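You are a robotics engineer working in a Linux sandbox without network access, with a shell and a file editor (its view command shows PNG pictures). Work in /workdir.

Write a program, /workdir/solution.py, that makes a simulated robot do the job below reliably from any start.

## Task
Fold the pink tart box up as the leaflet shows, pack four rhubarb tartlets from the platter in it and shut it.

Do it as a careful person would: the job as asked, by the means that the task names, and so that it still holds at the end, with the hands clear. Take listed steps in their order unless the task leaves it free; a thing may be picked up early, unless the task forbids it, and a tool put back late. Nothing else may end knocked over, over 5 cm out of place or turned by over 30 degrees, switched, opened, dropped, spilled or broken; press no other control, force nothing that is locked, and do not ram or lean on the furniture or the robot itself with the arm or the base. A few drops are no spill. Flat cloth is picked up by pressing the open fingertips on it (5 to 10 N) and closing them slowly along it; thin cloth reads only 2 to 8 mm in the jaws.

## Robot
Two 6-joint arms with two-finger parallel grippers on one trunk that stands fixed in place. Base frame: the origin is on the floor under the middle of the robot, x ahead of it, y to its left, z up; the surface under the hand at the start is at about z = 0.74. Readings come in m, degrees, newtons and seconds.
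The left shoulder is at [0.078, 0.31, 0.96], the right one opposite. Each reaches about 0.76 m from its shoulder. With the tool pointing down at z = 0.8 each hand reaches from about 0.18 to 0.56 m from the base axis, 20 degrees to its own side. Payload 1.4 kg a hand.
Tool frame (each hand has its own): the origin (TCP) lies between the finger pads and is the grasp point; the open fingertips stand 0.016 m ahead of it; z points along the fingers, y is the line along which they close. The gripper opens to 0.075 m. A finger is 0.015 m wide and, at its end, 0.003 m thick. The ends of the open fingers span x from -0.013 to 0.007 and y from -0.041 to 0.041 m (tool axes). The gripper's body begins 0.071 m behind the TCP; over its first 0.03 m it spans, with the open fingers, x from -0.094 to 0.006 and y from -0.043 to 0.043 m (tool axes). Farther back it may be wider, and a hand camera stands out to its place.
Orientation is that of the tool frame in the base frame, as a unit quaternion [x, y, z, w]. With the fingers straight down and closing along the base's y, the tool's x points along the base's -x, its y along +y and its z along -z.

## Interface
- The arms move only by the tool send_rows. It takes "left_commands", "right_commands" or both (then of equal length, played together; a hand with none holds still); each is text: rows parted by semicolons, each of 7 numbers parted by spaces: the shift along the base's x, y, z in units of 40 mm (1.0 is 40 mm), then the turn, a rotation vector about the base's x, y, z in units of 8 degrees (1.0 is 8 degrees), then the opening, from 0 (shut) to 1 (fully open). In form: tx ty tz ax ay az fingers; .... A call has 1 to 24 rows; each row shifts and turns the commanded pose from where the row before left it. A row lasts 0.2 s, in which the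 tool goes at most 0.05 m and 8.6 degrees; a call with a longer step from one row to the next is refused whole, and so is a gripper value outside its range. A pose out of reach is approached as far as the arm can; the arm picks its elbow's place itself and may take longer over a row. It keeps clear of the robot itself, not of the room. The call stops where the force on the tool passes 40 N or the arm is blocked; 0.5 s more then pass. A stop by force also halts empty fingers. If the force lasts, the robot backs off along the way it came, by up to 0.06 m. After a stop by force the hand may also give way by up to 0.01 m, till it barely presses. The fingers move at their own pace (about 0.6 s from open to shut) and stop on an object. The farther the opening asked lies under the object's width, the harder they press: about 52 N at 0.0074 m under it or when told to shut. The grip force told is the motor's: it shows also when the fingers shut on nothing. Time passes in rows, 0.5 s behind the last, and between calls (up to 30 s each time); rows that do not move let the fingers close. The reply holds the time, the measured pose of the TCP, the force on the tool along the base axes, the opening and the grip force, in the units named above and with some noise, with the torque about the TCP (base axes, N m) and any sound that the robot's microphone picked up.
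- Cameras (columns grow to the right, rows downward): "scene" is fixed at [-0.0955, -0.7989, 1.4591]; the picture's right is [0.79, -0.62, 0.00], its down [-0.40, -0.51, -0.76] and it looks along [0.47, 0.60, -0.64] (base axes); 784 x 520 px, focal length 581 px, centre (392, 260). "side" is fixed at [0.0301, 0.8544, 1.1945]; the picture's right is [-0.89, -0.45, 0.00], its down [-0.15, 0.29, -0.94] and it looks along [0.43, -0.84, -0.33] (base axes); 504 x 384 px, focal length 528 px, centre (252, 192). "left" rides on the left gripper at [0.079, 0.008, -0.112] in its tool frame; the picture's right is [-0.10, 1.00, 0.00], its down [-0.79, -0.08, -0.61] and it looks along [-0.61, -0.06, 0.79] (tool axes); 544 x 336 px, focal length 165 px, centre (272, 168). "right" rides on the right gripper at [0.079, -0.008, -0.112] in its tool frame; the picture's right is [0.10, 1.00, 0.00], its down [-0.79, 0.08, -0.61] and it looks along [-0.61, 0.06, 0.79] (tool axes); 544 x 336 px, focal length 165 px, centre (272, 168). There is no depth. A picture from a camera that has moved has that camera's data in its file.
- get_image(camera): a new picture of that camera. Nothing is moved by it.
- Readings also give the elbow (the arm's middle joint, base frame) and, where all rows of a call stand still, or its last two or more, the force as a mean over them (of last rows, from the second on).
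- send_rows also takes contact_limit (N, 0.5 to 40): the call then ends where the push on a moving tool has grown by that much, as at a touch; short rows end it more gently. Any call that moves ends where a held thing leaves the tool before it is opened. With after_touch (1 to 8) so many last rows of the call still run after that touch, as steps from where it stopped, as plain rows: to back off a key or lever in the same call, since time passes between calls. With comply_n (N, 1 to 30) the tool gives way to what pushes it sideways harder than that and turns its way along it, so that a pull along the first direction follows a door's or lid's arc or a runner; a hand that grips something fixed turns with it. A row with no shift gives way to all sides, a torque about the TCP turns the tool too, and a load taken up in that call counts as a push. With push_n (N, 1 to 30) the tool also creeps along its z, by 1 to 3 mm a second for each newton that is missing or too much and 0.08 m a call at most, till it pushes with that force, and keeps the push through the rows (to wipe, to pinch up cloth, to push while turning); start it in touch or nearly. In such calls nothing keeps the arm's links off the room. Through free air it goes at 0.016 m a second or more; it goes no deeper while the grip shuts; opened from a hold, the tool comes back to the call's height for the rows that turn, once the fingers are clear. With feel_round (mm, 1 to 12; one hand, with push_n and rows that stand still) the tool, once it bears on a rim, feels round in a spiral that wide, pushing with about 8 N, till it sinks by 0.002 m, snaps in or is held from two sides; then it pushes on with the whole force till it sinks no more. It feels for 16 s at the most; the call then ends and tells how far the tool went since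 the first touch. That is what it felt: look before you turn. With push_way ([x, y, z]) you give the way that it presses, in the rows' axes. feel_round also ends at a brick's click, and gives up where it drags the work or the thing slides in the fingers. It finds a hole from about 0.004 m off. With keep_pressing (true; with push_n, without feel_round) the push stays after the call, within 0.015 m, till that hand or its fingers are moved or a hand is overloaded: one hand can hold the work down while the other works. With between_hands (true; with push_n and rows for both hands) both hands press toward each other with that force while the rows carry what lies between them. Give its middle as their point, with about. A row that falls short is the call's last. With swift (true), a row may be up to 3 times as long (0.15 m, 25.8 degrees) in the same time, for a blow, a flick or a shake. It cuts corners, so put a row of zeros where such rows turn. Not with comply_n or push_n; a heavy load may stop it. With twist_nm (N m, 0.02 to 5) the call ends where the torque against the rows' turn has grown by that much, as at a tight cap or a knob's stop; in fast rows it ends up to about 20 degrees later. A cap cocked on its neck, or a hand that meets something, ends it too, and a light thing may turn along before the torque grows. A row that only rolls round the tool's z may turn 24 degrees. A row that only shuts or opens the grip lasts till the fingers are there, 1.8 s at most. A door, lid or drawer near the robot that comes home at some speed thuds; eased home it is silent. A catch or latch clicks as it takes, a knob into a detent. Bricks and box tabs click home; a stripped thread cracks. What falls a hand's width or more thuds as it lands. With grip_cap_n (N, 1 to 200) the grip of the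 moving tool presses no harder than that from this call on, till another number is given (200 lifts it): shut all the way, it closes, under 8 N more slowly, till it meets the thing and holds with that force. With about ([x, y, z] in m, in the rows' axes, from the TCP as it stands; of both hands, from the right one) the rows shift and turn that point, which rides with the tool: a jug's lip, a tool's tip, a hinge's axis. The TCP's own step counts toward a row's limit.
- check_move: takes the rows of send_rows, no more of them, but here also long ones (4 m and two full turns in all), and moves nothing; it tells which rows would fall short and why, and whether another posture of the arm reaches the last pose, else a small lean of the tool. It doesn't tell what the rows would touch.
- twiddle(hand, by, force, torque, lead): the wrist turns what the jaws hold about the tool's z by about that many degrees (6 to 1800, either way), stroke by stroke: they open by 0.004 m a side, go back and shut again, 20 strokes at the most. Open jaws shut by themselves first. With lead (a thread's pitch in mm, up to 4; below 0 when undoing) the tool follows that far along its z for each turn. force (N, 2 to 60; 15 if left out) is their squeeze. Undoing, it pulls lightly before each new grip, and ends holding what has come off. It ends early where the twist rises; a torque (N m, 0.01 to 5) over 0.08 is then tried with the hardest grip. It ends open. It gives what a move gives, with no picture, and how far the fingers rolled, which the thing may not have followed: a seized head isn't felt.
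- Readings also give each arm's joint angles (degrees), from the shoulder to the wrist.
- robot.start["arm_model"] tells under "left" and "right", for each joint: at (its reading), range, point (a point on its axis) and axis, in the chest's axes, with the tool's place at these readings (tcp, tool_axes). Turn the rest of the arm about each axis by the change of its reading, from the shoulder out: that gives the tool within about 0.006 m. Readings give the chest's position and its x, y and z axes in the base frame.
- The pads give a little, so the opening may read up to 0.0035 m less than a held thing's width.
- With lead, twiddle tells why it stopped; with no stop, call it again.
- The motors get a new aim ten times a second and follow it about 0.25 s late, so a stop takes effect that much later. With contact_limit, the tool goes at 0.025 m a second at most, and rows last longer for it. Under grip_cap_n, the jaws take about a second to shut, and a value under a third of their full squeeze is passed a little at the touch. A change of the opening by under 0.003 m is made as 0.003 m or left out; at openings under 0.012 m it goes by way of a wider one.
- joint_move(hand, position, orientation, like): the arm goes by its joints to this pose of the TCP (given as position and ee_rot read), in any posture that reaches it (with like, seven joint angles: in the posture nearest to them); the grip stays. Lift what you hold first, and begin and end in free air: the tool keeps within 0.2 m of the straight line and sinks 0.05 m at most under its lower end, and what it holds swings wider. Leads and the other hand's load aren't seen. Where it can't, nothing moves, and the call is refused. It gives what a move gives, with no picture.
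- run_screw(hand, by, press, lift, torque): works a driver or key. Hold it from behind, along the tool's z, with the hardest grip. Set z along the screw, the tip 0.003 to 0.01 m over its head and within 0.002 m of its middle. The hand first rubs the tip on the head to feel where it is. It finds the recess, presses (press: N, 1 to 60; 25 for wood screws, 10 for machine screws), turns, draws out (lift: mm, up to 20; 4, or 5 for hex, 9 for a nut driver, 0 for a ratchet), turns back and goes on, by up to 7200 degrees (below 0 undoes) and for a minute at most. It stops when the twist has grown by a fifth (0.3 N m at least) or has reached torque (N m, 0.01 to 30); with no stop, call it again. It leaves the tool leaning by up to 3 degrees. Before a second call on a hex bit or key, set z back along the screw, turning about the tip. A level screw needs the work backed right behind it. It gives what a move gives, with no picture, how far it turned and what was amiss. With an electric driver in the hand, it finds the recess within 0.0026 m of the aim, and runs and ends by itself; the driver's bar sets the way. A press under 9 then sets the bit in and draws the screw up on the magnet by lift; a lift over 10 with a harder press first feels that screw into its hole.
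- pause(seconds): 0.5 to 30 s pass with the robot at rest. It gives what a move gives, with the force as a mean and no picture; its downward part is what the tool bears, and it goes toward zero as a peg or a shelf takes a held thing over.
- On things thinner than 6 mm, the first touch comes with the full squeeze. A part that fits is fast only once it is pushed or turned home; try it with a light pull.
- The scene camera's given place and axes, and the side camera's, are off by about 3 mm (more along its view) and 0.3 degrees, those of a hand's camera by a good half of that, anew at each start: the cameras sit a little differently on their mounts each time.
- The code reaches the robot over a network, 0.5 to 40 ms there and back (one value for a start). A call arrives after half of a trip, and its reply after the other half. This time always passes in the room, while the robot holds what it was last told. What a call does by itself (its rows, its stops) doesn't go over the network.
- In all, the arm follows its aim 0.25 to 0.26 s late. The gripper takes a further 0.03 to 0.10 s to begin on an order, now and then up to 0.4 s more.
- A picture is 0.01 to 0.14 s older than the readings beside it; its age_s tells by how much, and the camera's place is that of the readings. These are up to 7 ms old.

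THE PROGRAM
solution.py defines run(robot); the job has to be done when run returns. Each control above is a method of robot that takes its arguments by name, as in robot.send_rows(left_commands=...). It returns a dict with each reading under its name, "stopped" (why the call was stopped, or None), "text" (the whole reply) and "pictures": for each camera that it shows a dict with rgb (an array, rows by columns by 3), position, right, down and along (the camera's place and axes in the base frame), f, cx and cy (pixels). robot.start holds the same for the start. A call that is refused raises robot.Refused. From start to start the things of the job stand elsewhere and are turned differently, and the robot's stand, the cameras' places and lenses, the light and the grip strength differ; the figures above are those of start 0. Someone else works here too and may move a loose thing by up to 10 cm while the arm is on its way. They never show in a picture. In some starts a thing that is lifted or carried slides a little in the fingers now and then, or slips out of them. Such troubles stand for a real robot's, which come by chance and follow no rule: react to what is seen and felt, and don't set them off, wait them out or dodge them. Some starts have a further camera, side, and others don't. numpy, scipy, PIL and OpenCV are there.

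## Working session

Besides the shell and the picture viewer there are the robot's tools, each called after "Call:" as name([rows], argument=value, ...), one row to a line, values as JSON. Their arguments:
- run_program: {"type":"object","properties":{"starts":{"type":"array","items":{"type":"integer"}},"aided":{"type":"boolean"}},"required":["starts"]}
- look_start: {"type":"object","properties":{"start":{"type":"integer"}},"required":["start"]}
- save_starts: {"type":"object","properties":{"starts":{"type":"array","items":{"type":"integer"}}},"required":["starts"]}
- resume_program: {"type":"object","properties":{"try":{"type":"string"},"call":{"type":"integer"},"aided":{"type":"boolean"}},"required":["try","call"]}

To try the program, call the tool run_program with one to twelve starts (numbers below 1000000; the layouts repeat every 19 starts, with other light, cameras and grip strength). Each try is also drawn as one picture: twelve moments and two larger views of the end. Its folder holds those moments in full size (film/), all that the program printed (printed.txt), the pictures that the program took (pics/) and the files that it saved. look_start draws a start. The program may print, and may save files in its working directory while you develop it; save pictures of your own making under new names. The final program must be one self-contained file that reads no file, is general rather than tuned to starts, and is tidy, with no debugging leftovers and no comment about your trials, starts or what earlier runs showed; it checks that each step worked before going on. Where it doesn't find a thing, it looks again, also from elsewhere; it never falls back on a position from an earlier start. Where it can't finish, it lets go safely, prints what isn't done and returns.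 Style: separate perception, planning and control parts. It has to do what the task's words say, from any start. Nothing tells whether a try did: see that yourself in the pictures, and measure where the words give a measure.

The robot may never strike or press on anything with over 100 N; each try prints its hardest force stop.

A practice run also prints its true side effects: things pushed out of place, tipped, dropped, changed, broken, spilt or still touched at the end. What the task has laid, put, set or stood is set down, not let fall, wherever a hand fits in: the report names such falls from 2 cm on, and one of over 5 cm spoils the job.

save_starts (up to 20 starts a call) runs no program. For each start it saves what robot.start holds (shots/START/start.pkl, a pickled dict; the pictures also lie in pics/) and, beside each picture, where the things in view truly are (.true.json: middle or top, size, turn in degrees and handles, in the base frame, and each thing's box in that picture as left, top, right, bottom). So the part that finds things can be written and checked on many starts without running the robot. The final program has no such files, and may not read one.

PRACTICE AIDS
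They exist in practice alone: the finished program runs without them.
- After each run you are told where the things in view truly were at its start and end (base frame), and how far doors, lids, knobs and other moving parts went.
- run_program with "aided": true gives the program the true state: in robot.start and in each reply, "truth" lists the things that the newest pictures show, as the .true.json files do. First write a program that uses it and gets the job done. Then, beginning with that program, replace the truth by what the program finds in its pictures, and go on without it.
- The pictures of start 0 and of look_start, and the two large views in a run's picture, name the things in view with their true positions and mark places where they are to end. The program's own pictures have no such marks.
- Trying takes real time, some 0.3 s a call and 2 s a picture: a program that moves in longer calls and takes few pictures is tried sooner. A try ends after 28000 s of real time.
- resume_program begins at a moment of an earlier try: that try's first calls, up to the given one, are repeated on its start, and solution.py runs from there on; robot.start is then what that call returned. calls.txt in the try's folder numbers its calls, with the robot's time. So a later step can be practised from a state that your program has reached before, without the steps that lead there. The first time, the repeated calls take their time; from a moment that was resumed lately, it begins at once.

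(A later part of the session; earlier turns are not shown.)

```bash
cd /workdir; ls; cat mk.sh; cat exp/e26.py; cat exp/dev.py; wc -l src/*.py
```

```text
__pycache__
cal16.pkl
exp
fake.py
fits.pkl
lib.py
mk.sh
pics
runs
shots
show.py
solution.py
src
start0
t1.py
t10.py
t11.py
t12.py
t13.py
t14.py
t15.py
t16.py
t17.py
t18.py
t2.py
t20.py
t21.py
t3.py
t4.py
t5.py
t6.py
t7.py
t8.py
t9.py
t_dim.py
t_kin.py
true_poses.pkl
v
vp.py
#!/bin/sh
cd /workdir; cat src/*.py exp/dev.py exp/$1.py > solution.py; python3 -m py_compile solution.py
def run(robot):
    job=back(robot,'068_start16/shut'); A=lambda: job.tracker.angles; rig=job.rig
    s=job.stroke; hand=rig.hands[s.side]; box=job.tracker.box
    def say(t):
        snap(rig,hand.side); a=truth_of(rig.robot.last)[1]; job.note(t,hand,(apply(inverse(box)@hand.pose,PALM)*1e3).round()[2],a['front'],a['top'],a['inner'])
    rig.glide(hand, box @ s.seat, 0.007, push=-8 * Z, degrees=4, rest=1, at=PALM); say('lean')
    T=hand.pose
    for push,wide in ((30,.012),(32,.0135),(34,.012)):
        W=[wide]*5+[w for x in np.arange(.0099,.005,-.0007) for w in (x,.013)]+[.013]*2
        P=[2,2,16]+[push]*(len(W)-5)+[18,9]
        rig.follow(hand,[hand.arm.solve(T)[0]]*len(W),W,np.outer(P,-Z-0.1*box[:3,1]),at=PALM,grip_cap_n=200); say(f'{push} {wide}')
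    snap(rig,'side'); snap(rig,'right')
    rig.glide(hand,hand.pose,0.03,rest=1)
    job.let_go(hand,0.04); job.look(hand.side); job.note('free',hand)
    job.release(); ck(job,'rolled')
import pickle, time, os
np.set_printoptions(precision=4,suppress=True,linewidth=200)
TN={'right side':'near','left side':'far','front wall':'front','wall top':'top','inner wall':'inner','back wall':'back','lid':'lid','lid flap':'flap',
    'right front ear':'near front ear','right back ear':'near back ear','left front ear':'far front ear','left back ear':'far back ear','right lid wing':'near wing','left lid wing':'far wing'}
SH={'near':'N','far':'F','front':'fr','top':'top','inner':'in','back':'bk','lid':'lid','flap':'flap','near front ear':'NF','near back ear':'NB','far front ear':'FF','far back ear':'FB','near wing':'NW','far wing':'FW'}
def truth_of(r):
    ang={}; box=None
    for t in r.get('truth') or []:
        if t['name'][14:] in TN and 'now' in t: ang[TN[t['name'][14:]]]=t['now']
        if t['name']=='pink tart box': box=[*t['centre'],(t['yaw']%360)-180,t['tilt']]
    return box,ang
def short(ang): return ' '.join(f'{SH[k]}={ang[k]:.0f}' for k in SH if k in ang and abs(ang[k])>0.6)
class Spy:
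    def __init__(s,robot,n=0): s._r=robot; s.start=robot.start; s.Refused=robot.Refused; s.n=n; s.last=robot.start; s.t=0
    def __getattr__(s,k):
        f=getattr(s._r,k)
        def g(**kw):
            s.n+=1; r=f(**kw); s.last=r; s.t=r.get('time_s',s.t)
            for kk,v in r.items():
                if not kk.startswith(('left_','right_','chest','left joints','right joints')) and kk not in('text','time_s','truth','pictures','taken','stops so far') and not kk.startswith('stopped in') and v: print('   !',s.n,kk[:30],str(v).replace('stopped in ','')[:60])
            return r
        return g
def checkpoint(rig,name,extra=None):
    r=rig.robot; rig.robot=None; rep=rig.reply; rig.reply=None
    pickle.dump((r.n,flat((rig,extra),{})),open(name+'.ck','wb')); rig.robot=r; rig.reply=rep
    print('CHECKPOINT',name,'call',r.n,'t',r.t)
def flat(o,seen):
    if isinstance(o,dict): return {k:flat(v,seen) for k,v in o.items()}
    if type(o) in (list,tuple): return type(o)(flat(v,seen) for v in o)
    if hasattr(o,'__dict__') and type(o).__name__ in globals():
        if id(o) in seen: return {'__ref':id(o)}
        seen[id(o)]=1
        return {'__cls':type(o).__name__,'__id':id(o),'d':flat(o.__dict__,seen)}
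    return o
def unflat(o,seen):
    if isinstance(o,dict):
        if '__ref' in o: return seen[o['__ref']]
        if '__cls' in o:
            x=object.__new__(globals()[o['__cls']]); seen[o['__id']]=x; x.__dict__.update(unflat(o['d'],seen)); return x
        return {k:unflat(v,seen) for k,v in o.items()}
    if type(o) in (list,tuple): return type(o)(unflat(v,seen) for v in o)
    return o
def restore(robot,path):
    n,f=pickle.load(open(path,'rb')); rig,extra=unflat(f,{})
    if robot: rig.robot=Spy(robot,n); rig.reply=robot.start
    return rig,extra
def snap(rig,name):
    p=rig.picture(name); d=rig.robot.last['pictures'][name]
    pickle.dump((name,d,p.joints,p.widths,truth_of(rig.robot.last),flat(rig.tracker,{})),open(f'p{rig.robot.n:04d}_{name}.pk','wb'))
    return p
def tipof(rig,h): return apply(inverse(rig.tracker.box)@h.pose,[0,0,TIP])*1e3
def tell(rig,tag,h=None):
    b,a=truth_of(rig.robot.last)
    print(rig.robot.n,tag,*(() if h is None else ('tip',tipof(rig,h).round(1),'F',h.force,'w',round(h.width*1e3,1))),b,short(a))
def tlook(rig,names,shift=0.003,reaches=(16,10,6,4,3,2)):
    ps=[]; tr=rig.tracker
    for n in names:
        ps.append(snap(rig,n))
        for k,v in truth_of(rig.robot.last)[1].items(): tr.expect_crease(k,v,0.5)
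    tr.expect_box(shift=shift); f=tr.update(ps,reaches)
    print(rig.robot.n,'look',names,round(f,2),tr['place'][:2],np.degrees(tr['place'][2]).round(1),truth_of(rig.robot.last)[0],short(tr.angles))

class FakeTable:
    def distance(s,p):
        leaf=0.6+0.3*(p[...,2]-TABLE)-p[...,0]
        plat=np.hypot(np.maximum(length(p[...,:2]-(0.332,0.267))-0.12,0),np.maximum(p[...,2]-0.775,0))
        return np.minimum(leaf,plat)
    def support(s,p): return np.minimum(p[...,0]-0.2,p[...,1]+0.62)
def start16(robot):
    rig=Rig(Spy(robot)); tr=rig.tracker
    tr.state,tr.covariance=pickle.load(open('/workdir/cal16.pkl','rb'))
    for h in rig.hands.values(): h.goal=h.q
    return Job(rig,FakeTable())
def _note(job,tag,h,*more):
    rig=job.rig; T=inverse(rig.tracker.box)@h.pose; b,a=truth_of(rig.robot.last)
    I=lambda v:','.join(str(round(x)) for x in v)
    old=job.__dict__.setdefault('seen',{}); ch={k:v for k,v in a.items() if abs(v-old.get(k,0))>1.5}; old.update(ch)
    db='' if not b else I(np.r_[apply(inverse(rig.tracker.box),np.array(b[:3])-(.003,0,0))[:2]*1e3,b[3]-np.degrees(rig.tracker['place'][2])])+(f' tilt{b[4]}' if b[4]>1 else '')
    print(rig.robot.n,tag,I(apply(T,(-.0035,0,TIP))*1e3),f"t{np.degrees(np.arcsin(T[2,1])):.1f} w{h.width*1e3:.1f} F{I(h.force)} g{rig.reply[h.side+'_grasp_force']:.0f} b{db}",*[f'{SH[k]}={v:.0f}' for k,v in ch.items()],*more)
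Job.note=_note
def _look(job,*names):
    rig=job.rig; ps=[]; tr=rig.tracker
    for n in names:
        ps.append(snap(rig,n))
        for k,v in truth_of(rig.robot.last)[1].items(): tr.expect_crease(k,v,0.5)
    b=truth_of(rig.robot.last)[0]; old=tr['place'].copy()
    tr.expect_box([b[0]-.003,b[1],np.radians(b[3]-.5)] if b else None,0.003); f=tr.update(ps)
    print(f'L{f:.1f}',end=' ')
Job.look=_look
def ck(job,name):
    job.planner.random=None; checkpoint(job.rig,name,job); job.planner.random=np.random.default_rng(0)
def back(robot,path):
    rig,job=restore(robot,'/workdir/runs/'+path+'.ck'); job.planner.random=np.random.default_rng(0); return job
def fine(job,tag,h,name,stroke):
    rig=job.rig; P=PANELS[name]; b,a=truth_of(rig.robot.last)
    B=placed(b[0]-.003,b[1],np.radians(b[3]-.5)) if 0 else job.tracker.box
    T=inverse(B)@h.pose; u=lambda s:(lambda p:(round((p-P.pivot)@P.outward*1e3),round(p[2]*1e3,1)))(apply(T,fingertip(stroke.rotation,h.width,s*P.outward)))
    if tag=='0': job.b0=np.array(b[:3]) if b else job.tracker.box[:3,3]
    print(tag,'in',*u(-1),'out',*u(1),'t',round(np.degrees(np.arcsin(T[:3,2]@P.outward)),1),'w',round(h.width*1e3,1),'F',round(h.force@B[:3,:3]@P.outward),round(h.force[2]),'g',rig.reply[h.side+'_grasp_force'],'box',b and round((b[:3]-job.b0)@B[:3,:3]@P.outward*1e3),'ang',a.get(name))
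   83 src/a_geometry.py
  132 src/b_arm.py
  100 src/c_box.py
   54 src/d_vision.py
   79 src/d_vision2.py
  170 src/d_vision3.py
  257 src/e_plan.py
  199 src/e_plan2.py
  214 src/f_control.py
  340 src/g_job.py
 1628 total
```

```bash
cd /workdir; cat src/a_geometry.py src/b_arm.py src/c_box.py
```

```text
"""Fold the pink tart box, pack four tartlets in it and shut it."""
import copy
import itertools
import re

import cv2
import numpy as np
from scipy.spatial.transform import Rotation

# =====================================================================================
# Geometry and models
# =====================================================================================

X, Y, Z = np.eye(3)


def unit(v):
    v = np.asarray(v, float)
    return v / (np.linalg.norm(v, axis=-1, keepdims=True) + 1e-12)


def length(v):
    return np.linalg.norm(v, axis=-1)


def turn(vector):
    """Rotation matrix of a rotation vector (radians)."""
    return cv2.Rodrigues(np.asarray(vector, float))[0]


def turn_deg(axis, degrees):
    return turn(unit(axis) * np.radians(degrees))


def turn_vector(matrix):
    return Rotation.from_matrix(matrix[:3, :3]).as_rotvec()


def pose(rotation=None, position=(0, 0, 0)):
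    result = np.eye(4)
    if rotation is not None:
        result[:3, :3] = rotation
    result[:3, 3] = position
    return result


def inverse(frame):
    return pose(frame[:3, :3].T, -frame[:3, :3].T @ frame[:3, 3])


def apply(frames, points):
    """Map one point, or rows of points, by a pose or by each of a stack of poses."""
    points = np.asarray(points, float)
    if points.ndim == 1:
        return frames[..., :3, :3] @ points + frames[..., :3, 3]
    return points @ np.swapaxes(frames[..., :3, :3], -1, -2) + frames[..., None, :3, 3]


def shifted(frame, shift):
    return pose(frame[:3, :3], frame[:3, 3] + shift)


def about(point, axis, degrees):
    """The motion that turns about a line; many angles give a stack of motions."""
    (x, y, z), angle = unit(axis), np.radians(degrees)[..., None, None]
    screw = np.array([[0, -z, y, 0], [z, 0, -x, 0], [-y, x, 0, 0], [0, 0, 0, 0]])
    screw[:3, 3] = -screw[:3, :3] @ point
    return np.eye(4) + np.sin(angle) * screw + (1 - np.cos(angle)) * (screw @ screw)


def difference(a, b):
    """Shift and rotation vector that lead from pose a to pose b."""
    return np.r_[b[:3, 3] - a[:3, 3], turn_vector(b[:3, :3] @ a[:3, :3].T)]


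def moved(frame, step):
    return pose(turn(step[3:]) @ frame[:3, :3], frame[:3, 3] + step[:3])


def heading(degrees):
    return np.array([np.cos(np.radians(degrees)), np.sin(np.radians(degrees)), 0.0])


FULL_OPEN = 0.075
TIP = 0.016
TIPS, PALM = TIP * Z, np.array([-0.09, 0, -0.066])


class Arm:
    """Kinematics of one arm, from the robot's own arm model. Angles are in radians."""
    JOINTS = [0, 1, 3, 4, 5, 6]
    SQUARE = np.radians([0, 0, 90, 90, 90, 0])
    STIFFNESS = np.array([80, 80, 80, 10, 10, 10.0])

    def __init__(self, model, chest):
        self.low, self.high = np.radians(model["range"])[self.JOINTS].T
        self.zero = np.radians(model["at"])[self.JOINTS]
        self.points = apply(chest, model["point"])[self.JOINTS]
        self.axes = unit(np.array(model["axis"])[self.JOINTS] @ chest[:3, :3].T)
        axes = Rotation.from_matrix(np.array(model["tool_axes"]).T).as_matrix()
        self.tool = chest @ pose(axes, model["tcp"])
        self.stand = np.eye(4)
        self.tool, self.points, self.axes = self.chain(self.SQUARE)
        self.zero = self.SQUARE
        self.wrist = np.r_[self.points[5, :2], self.points[4, 2]]

    def displaced(self, motion, offsets):
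        """This arm on a displaced stand, its joints off their readings by `offsets`."""
        arm = copy.copy(self)
        arm.stand = motion
        arm.low, arm.high = self.low + np.maximum(offsets, 0), self.high + np.minimum(offsets, 0)
        return arm

    def links(self, q):
        """Motion of each link from the square posture; q may be a stack of postures."""
        motions = [self.stand]
        for j in range(6):
            angle = np.degrees(q[..., j] - self.zero[j])
            motions.append(motions[-1] @ about(self.points[j], self.axes[j], angle))
        return motions[1:]

    def forward(self, q):
        return self.links(q)[5] @ self.tool

    def chain(self, q):
        """Tool pose, and a point and the axis of each joint."""
        links = self.links(q)
        return (links[5] @ self.tool, np.array([apply(m, p) for m, p in zip(links, self.points)]),
                np.array([m[:3, :3] @ a for m, a in zip(links, self.axes)]))

    def jacobian(self, q):
        tool, points, axes = self.chain(q)
        return tool, np.vstack([np.cross(axes, tool[:3, 3] - points).T, axes.T])

    def solve(self, tools):
        """Postures for tool poses, and the degrees left to the nearest limit (< 0: none)."""
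        motion = inverse(self.stand) @ tools @ inverse(self.tool)
        foot, shoulder, elbow, knuckle = self.points[:4]
        wrist = apply(motion, self.wrist) - foot
        azimuth = np.arctan2(wrist[..., 1], wrist[..., 0])
        m = about(foot, Z, -np.degrees(azimuth)) @ motion
        pitch = np.arctan2(m[..., 0, 2], m[..., 2, 2])
        sway = -np.arcsin(np.clip(m[..., 1, 2], -1, 1))
        roll = np.arctan2(m[..., 1, 0], m[..., 1, 1])
        upper, fore, last = length([elbow - shoulder, knuckle - elbow, self.wrist - knuckle])
        out = length(wrist[..., :2]) + last * np.sin(pitch) - (shoulder - foot)[0]
        up = wrist[..., 2] + last * np.cos(pitch) - (shoulder - foot)[2]
        span, rise = np.hypot(out, up), np.arctan2(up, out)
        first, second = (np.arccos(np.clip((a * a + span ** 2 - b * b) / (2 * a * span), -1, 1))
                         for a, b in ((upper, fore), (fore, upper)))
        lean = np.pi / 2 - rise - first
        dip = second - rise + np.arcsin((knuckle - elbow)[2] / fore)
        q = self.SQUARE + np.stack([azimuth * self.axes[0, 2], lean, dip - lean, pitch - dip,
                                    sway * self.axes[4, 0], roll * self.axes[5, 2]], -1)
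        stretch = first + second - 0.2 - 10 * np.maximum(0, span - upper - fore)
        return q, np.degrees(np.minimum(np.minimum(q - self.low, self.high - q).min(-1), stretch))

    def weight_torques(self, q):
        """Rough torque (N m) of the arm's own weight on each joint."""
        tool, points, axes = self.chain(q)
        centres = [points[0], points[1:3].mean(0), points[2:4].mean(0), points[4],
                   points[5] - 0.03 * tool[:3, 2], points[5] + 0.05 * tool[:3, 2]]
        weights = np.array([0, 14, 10, 4.5, 4, 8.0])
        levers = [weights[j:] @ (centres[j:] - points[j]) for j in range(6)]
        return (axes * np.cross(levers, -Z)).sum(1)

    def strain(self, q, force, at=TIPS):
        """How far the aim has to lie beyond a posture for a point of the tool to push with a force."""
        links = self.links(q)
        tip = apply(links[5] @ self.tool, at)
        torques = [(m[..., :3, :3] @ axis * np.cross(tip - apply(m, point), force)).sum(-1)
                   for m, point, axis in zip(links, self.points, self.axes)]
        return np.stack(torques, -1) / self.STIFFNESS

    def balls(self, q, width):
        """Centres and radii of balls that cover the arm and its gripper."""
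        links = self.links(q)
        shoulder, elbow, knuckle = self.points[1:4]
        crook, motor = elbow + (0.05, 0, 0.055), self.wrist + 0.06 * X
        parts = [(1, beads(shoulder, elbow, 0.05, 0.055, 6)),
                 (2, beads(crook, knuckle, 0.045, 0.04, 6)),
                 (3, beads(self.wrist - 0.01 * X, motor, 0.038, 0.038, 3)),
                 (3, beads(knuckle, motor + 0.03 * Z, 0.03, 0.03, 2))]
        parts = [(apply(links[j], b[:, :3]), b[:, 3]) for j, b in parts]
        parts.append((gripper_centres(links[5] @ self.tool, width), GRIPPER[:, 3]))
        return np.concatenate([c for c, _ in parts], -2), np.concatenate([r for _, r in parts])


def beads(start, end, first_radius, last_radius, count):
    return np.linspace([*start, first_radius], [*end, last_radius], count)


def gripper_balls():
    """The shut gripper as balls in the tool frame, and the finger (-1, 0, 1) of each."""
    body = np.vstack(
        [beads((-0.044, 0, -0.135), (-0.044, 0, -0.11), 0.033, 0.033, 2),
         beads((0.0, 0, -0.128), (0.055, 0, -0.123), 0.014, 0.014, 3),
         [(0.085, 0, -0.12, 0.024)]]
        + [beads((x, -0.034, -0.074), (x, 0.034, -0.074), 0.018, 0.018, 3)
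           for x in (-0.081, -0.044, -0.008)])
    finger = np.vstack(
        [beads((0.0, 0.002, 0.0145), (-0.007, 0.002, 0.0145), 0.002, 0.002, 2),
         beads((-0.001, 0.003, 0.006), (-0.004, 0.012, -0.044), 0.004, 0.012, 5),
         beads((-0.013, 0.003, 0.006), (-0.05, 0.011, -0.042), 0.004, 0.011, 5),
         [(-0.083, 0.014, -0.06, 0.013)]])
    balls = np.vstack([body, finger, finger * (1, -1, 1, 1)])
    return balls, np.repeat([0, 1, -1], [len(body), len(finger), len(finger)])


def gripper_centres(tools, width):
    return apply(tools, GRIPPER[:, :3] + np.multiply.outer(width, np.outer(FINGER_SIDE, Y / 2)))


GRIPPER, FINGER_SIDE = gripper_balls()

# The die-cut of the box. Box frame: origin in the middle of the floor panel, y toward the
# rolled front wall, z up. The "near" side is at -x, the "far" side at +x.
CARD = 0.003
WALL = 0.0505
SIDE_X, EAR_Y, END_Y = 0.0865, 0.0882, 0.0916
TOP_Y, INNER_Y, TAB_Y = 0.1418, 0.1487, 0.1965
WING_X, WING_EDGE, FLAP_Y, FLAP_EDGE = 0.0825, 0.1228, 0.3145, 0.3555


class Panel:
    """A stiff convex piece of the blank; a positive angle folds it up and inward."""

    def __init__(self, parent, pivot, outward, outline):
        self.parent = parent
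        self.pivot = np.array([*pivot, 0.0])
        self.outward = np.array([*outward, 0.0])
        self.axis = np.cross(self.outward, Z)
        outline = np.array(outline, float)
        if cv2.contourArea(outline.astype(np.float32), oriented=True) < 0:
            outline = outline[::-1]
        self.outline = np.c_[outline, np.zeros(len(outline))]
        self.edges = np.roll(self.outline, -1, 0) - self.outline
        self.normals = np.cross(unit(self.edges), Z)
        self.offsets = (self.normals * self.outline).sum(1)
        self.depth = ((self.outline - self.pivot) @ self.outward).max()

    def outside_by(self, points):
        return (points @ self.normals.T - self.offsets).max(-1)


def die_cut():
    def both(half):
        return half + [(-x, y) for x, y in reversed(half)]

    rim = SIDE_X + WALL
    panels = {
        "floor": Panel(None, (0, 0), (1, 0), both([(SIDE_X, -END_Y), (SIDE_X, END_Y)])),
        "front": Panel("floor", (0, END_Y), (0, 1), both([(SIDE_X, END_Y), (SIDE_X, TOP_Y)])),
        "top": Panel("front", (0, TOP_Y), (0, 1), both([(0.0833, TOP_Y), (0.0833, INNER_Y)])),
        "inner": Panel("top", (0, INNER_Y), (0, 1), both([(0.0833, INNER_Y), (0.0818, TAB_Y)])),
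        "back": Panel("floor", (0, -END_Y), (0, -1), both([(SIDE_X, -END_Y), (SIDE_X, -TOP_Y)])),
        "lid": Panel("back", (0, -TOP_Y), (0, -1), both([(WING_X, -TOP_Y), (WING_X, -FLAP_Y)])),
        "flap": Panel("lid", (0, -FLAP_Y), (0, -1), both([(0.0765, -FLAP_Y), (0.066, -FLAP_EDGE)])),
    }
    for name, s in (("near", -1), ("far", 1)):
        def mirrored(points):
            return [(s * x, y) for x, y in points]

        panels[name] = Panel("floor", (s * SIDE_X, 0), (s, 0), mirrored(
            [(SIDE_X, -EAR_Y), (rim, -EAR_Y), (rim, EAR_Y), (SIDE_X, EAR_Y)]))
        for end, e, tip in (("front", 1, 0.1472), ("back", -1, 0.1447)):
            panels[f"{name} {end} ear"] = Panel(name, (s * 0.112, e * EAR_Y), (0, e), mirrored(
                [(0.0888, e * EAR_Y), (0.135, e * EAR_Y), (0.135, e * (tip - 0.02)),
                 (0.1255, e * tip), (0.0888, e * tip)]))
        panels[f"{name} wing"] = Panel("lid", (s * WING_X, -0.228), (s, 0), mirrored(
            [(WING_X, -0.1465), (0.0963, -0.1548), (0.1089, -0.1687), (WING_EDGE, -0.194),
             (WING_EDGE, -0.291), (WING_X, -0.307)]))
    return panels


PANELS = die_cut()
NAMES = list(PANELS)
# The inner wall with the narrow top strip, whose two creases bend like one.
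ROLL = Panel("front", (0, TOP_Y + 0.002), (0, 1), PANELS["inner"].outline[:, :2])


def rest_angle(degrees):
    """Where a crease comes to rest after it has been held at an angle."""
    return 0.645 * (degrees - 12)


def lineage(name):
    """The creases between a panel and the floor."""
    return [] if name == "floor" else [name] + lineage(PANELS[name].parent)


def slope_of(name, angles):
    """How far a panel with a level hinge is turned up from the table."""
    return sum(angles[n] for n in lineage(name) if PANELS[n].axis @ PANELS[name].axis > 0.5)


def panel_frames(angles):
    """For each panel, the map from the flat blank to the box frame."""
    frames = {"floor": np.eye(4)}
    for name in NAMES[1:]:
        panel = PANELS[name]
        frames[name] = frames[panel.parent] @ about(panel.pivot, panel.axis, angles.get(name, 0))
    return frames


def box_distance(points, frames, names=NAMES):
    """Distance of points (box frame) from the card."""
    result = np.inf
    for name in names:
        local = apply(inverse(frames[name]), points)
        beside = np.maximum(PANELS[name].outside_by(local), 0)
        result = np.minimum(result, np.hypot(beside, local[..., 2]))
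    return result - CARD / 2
```

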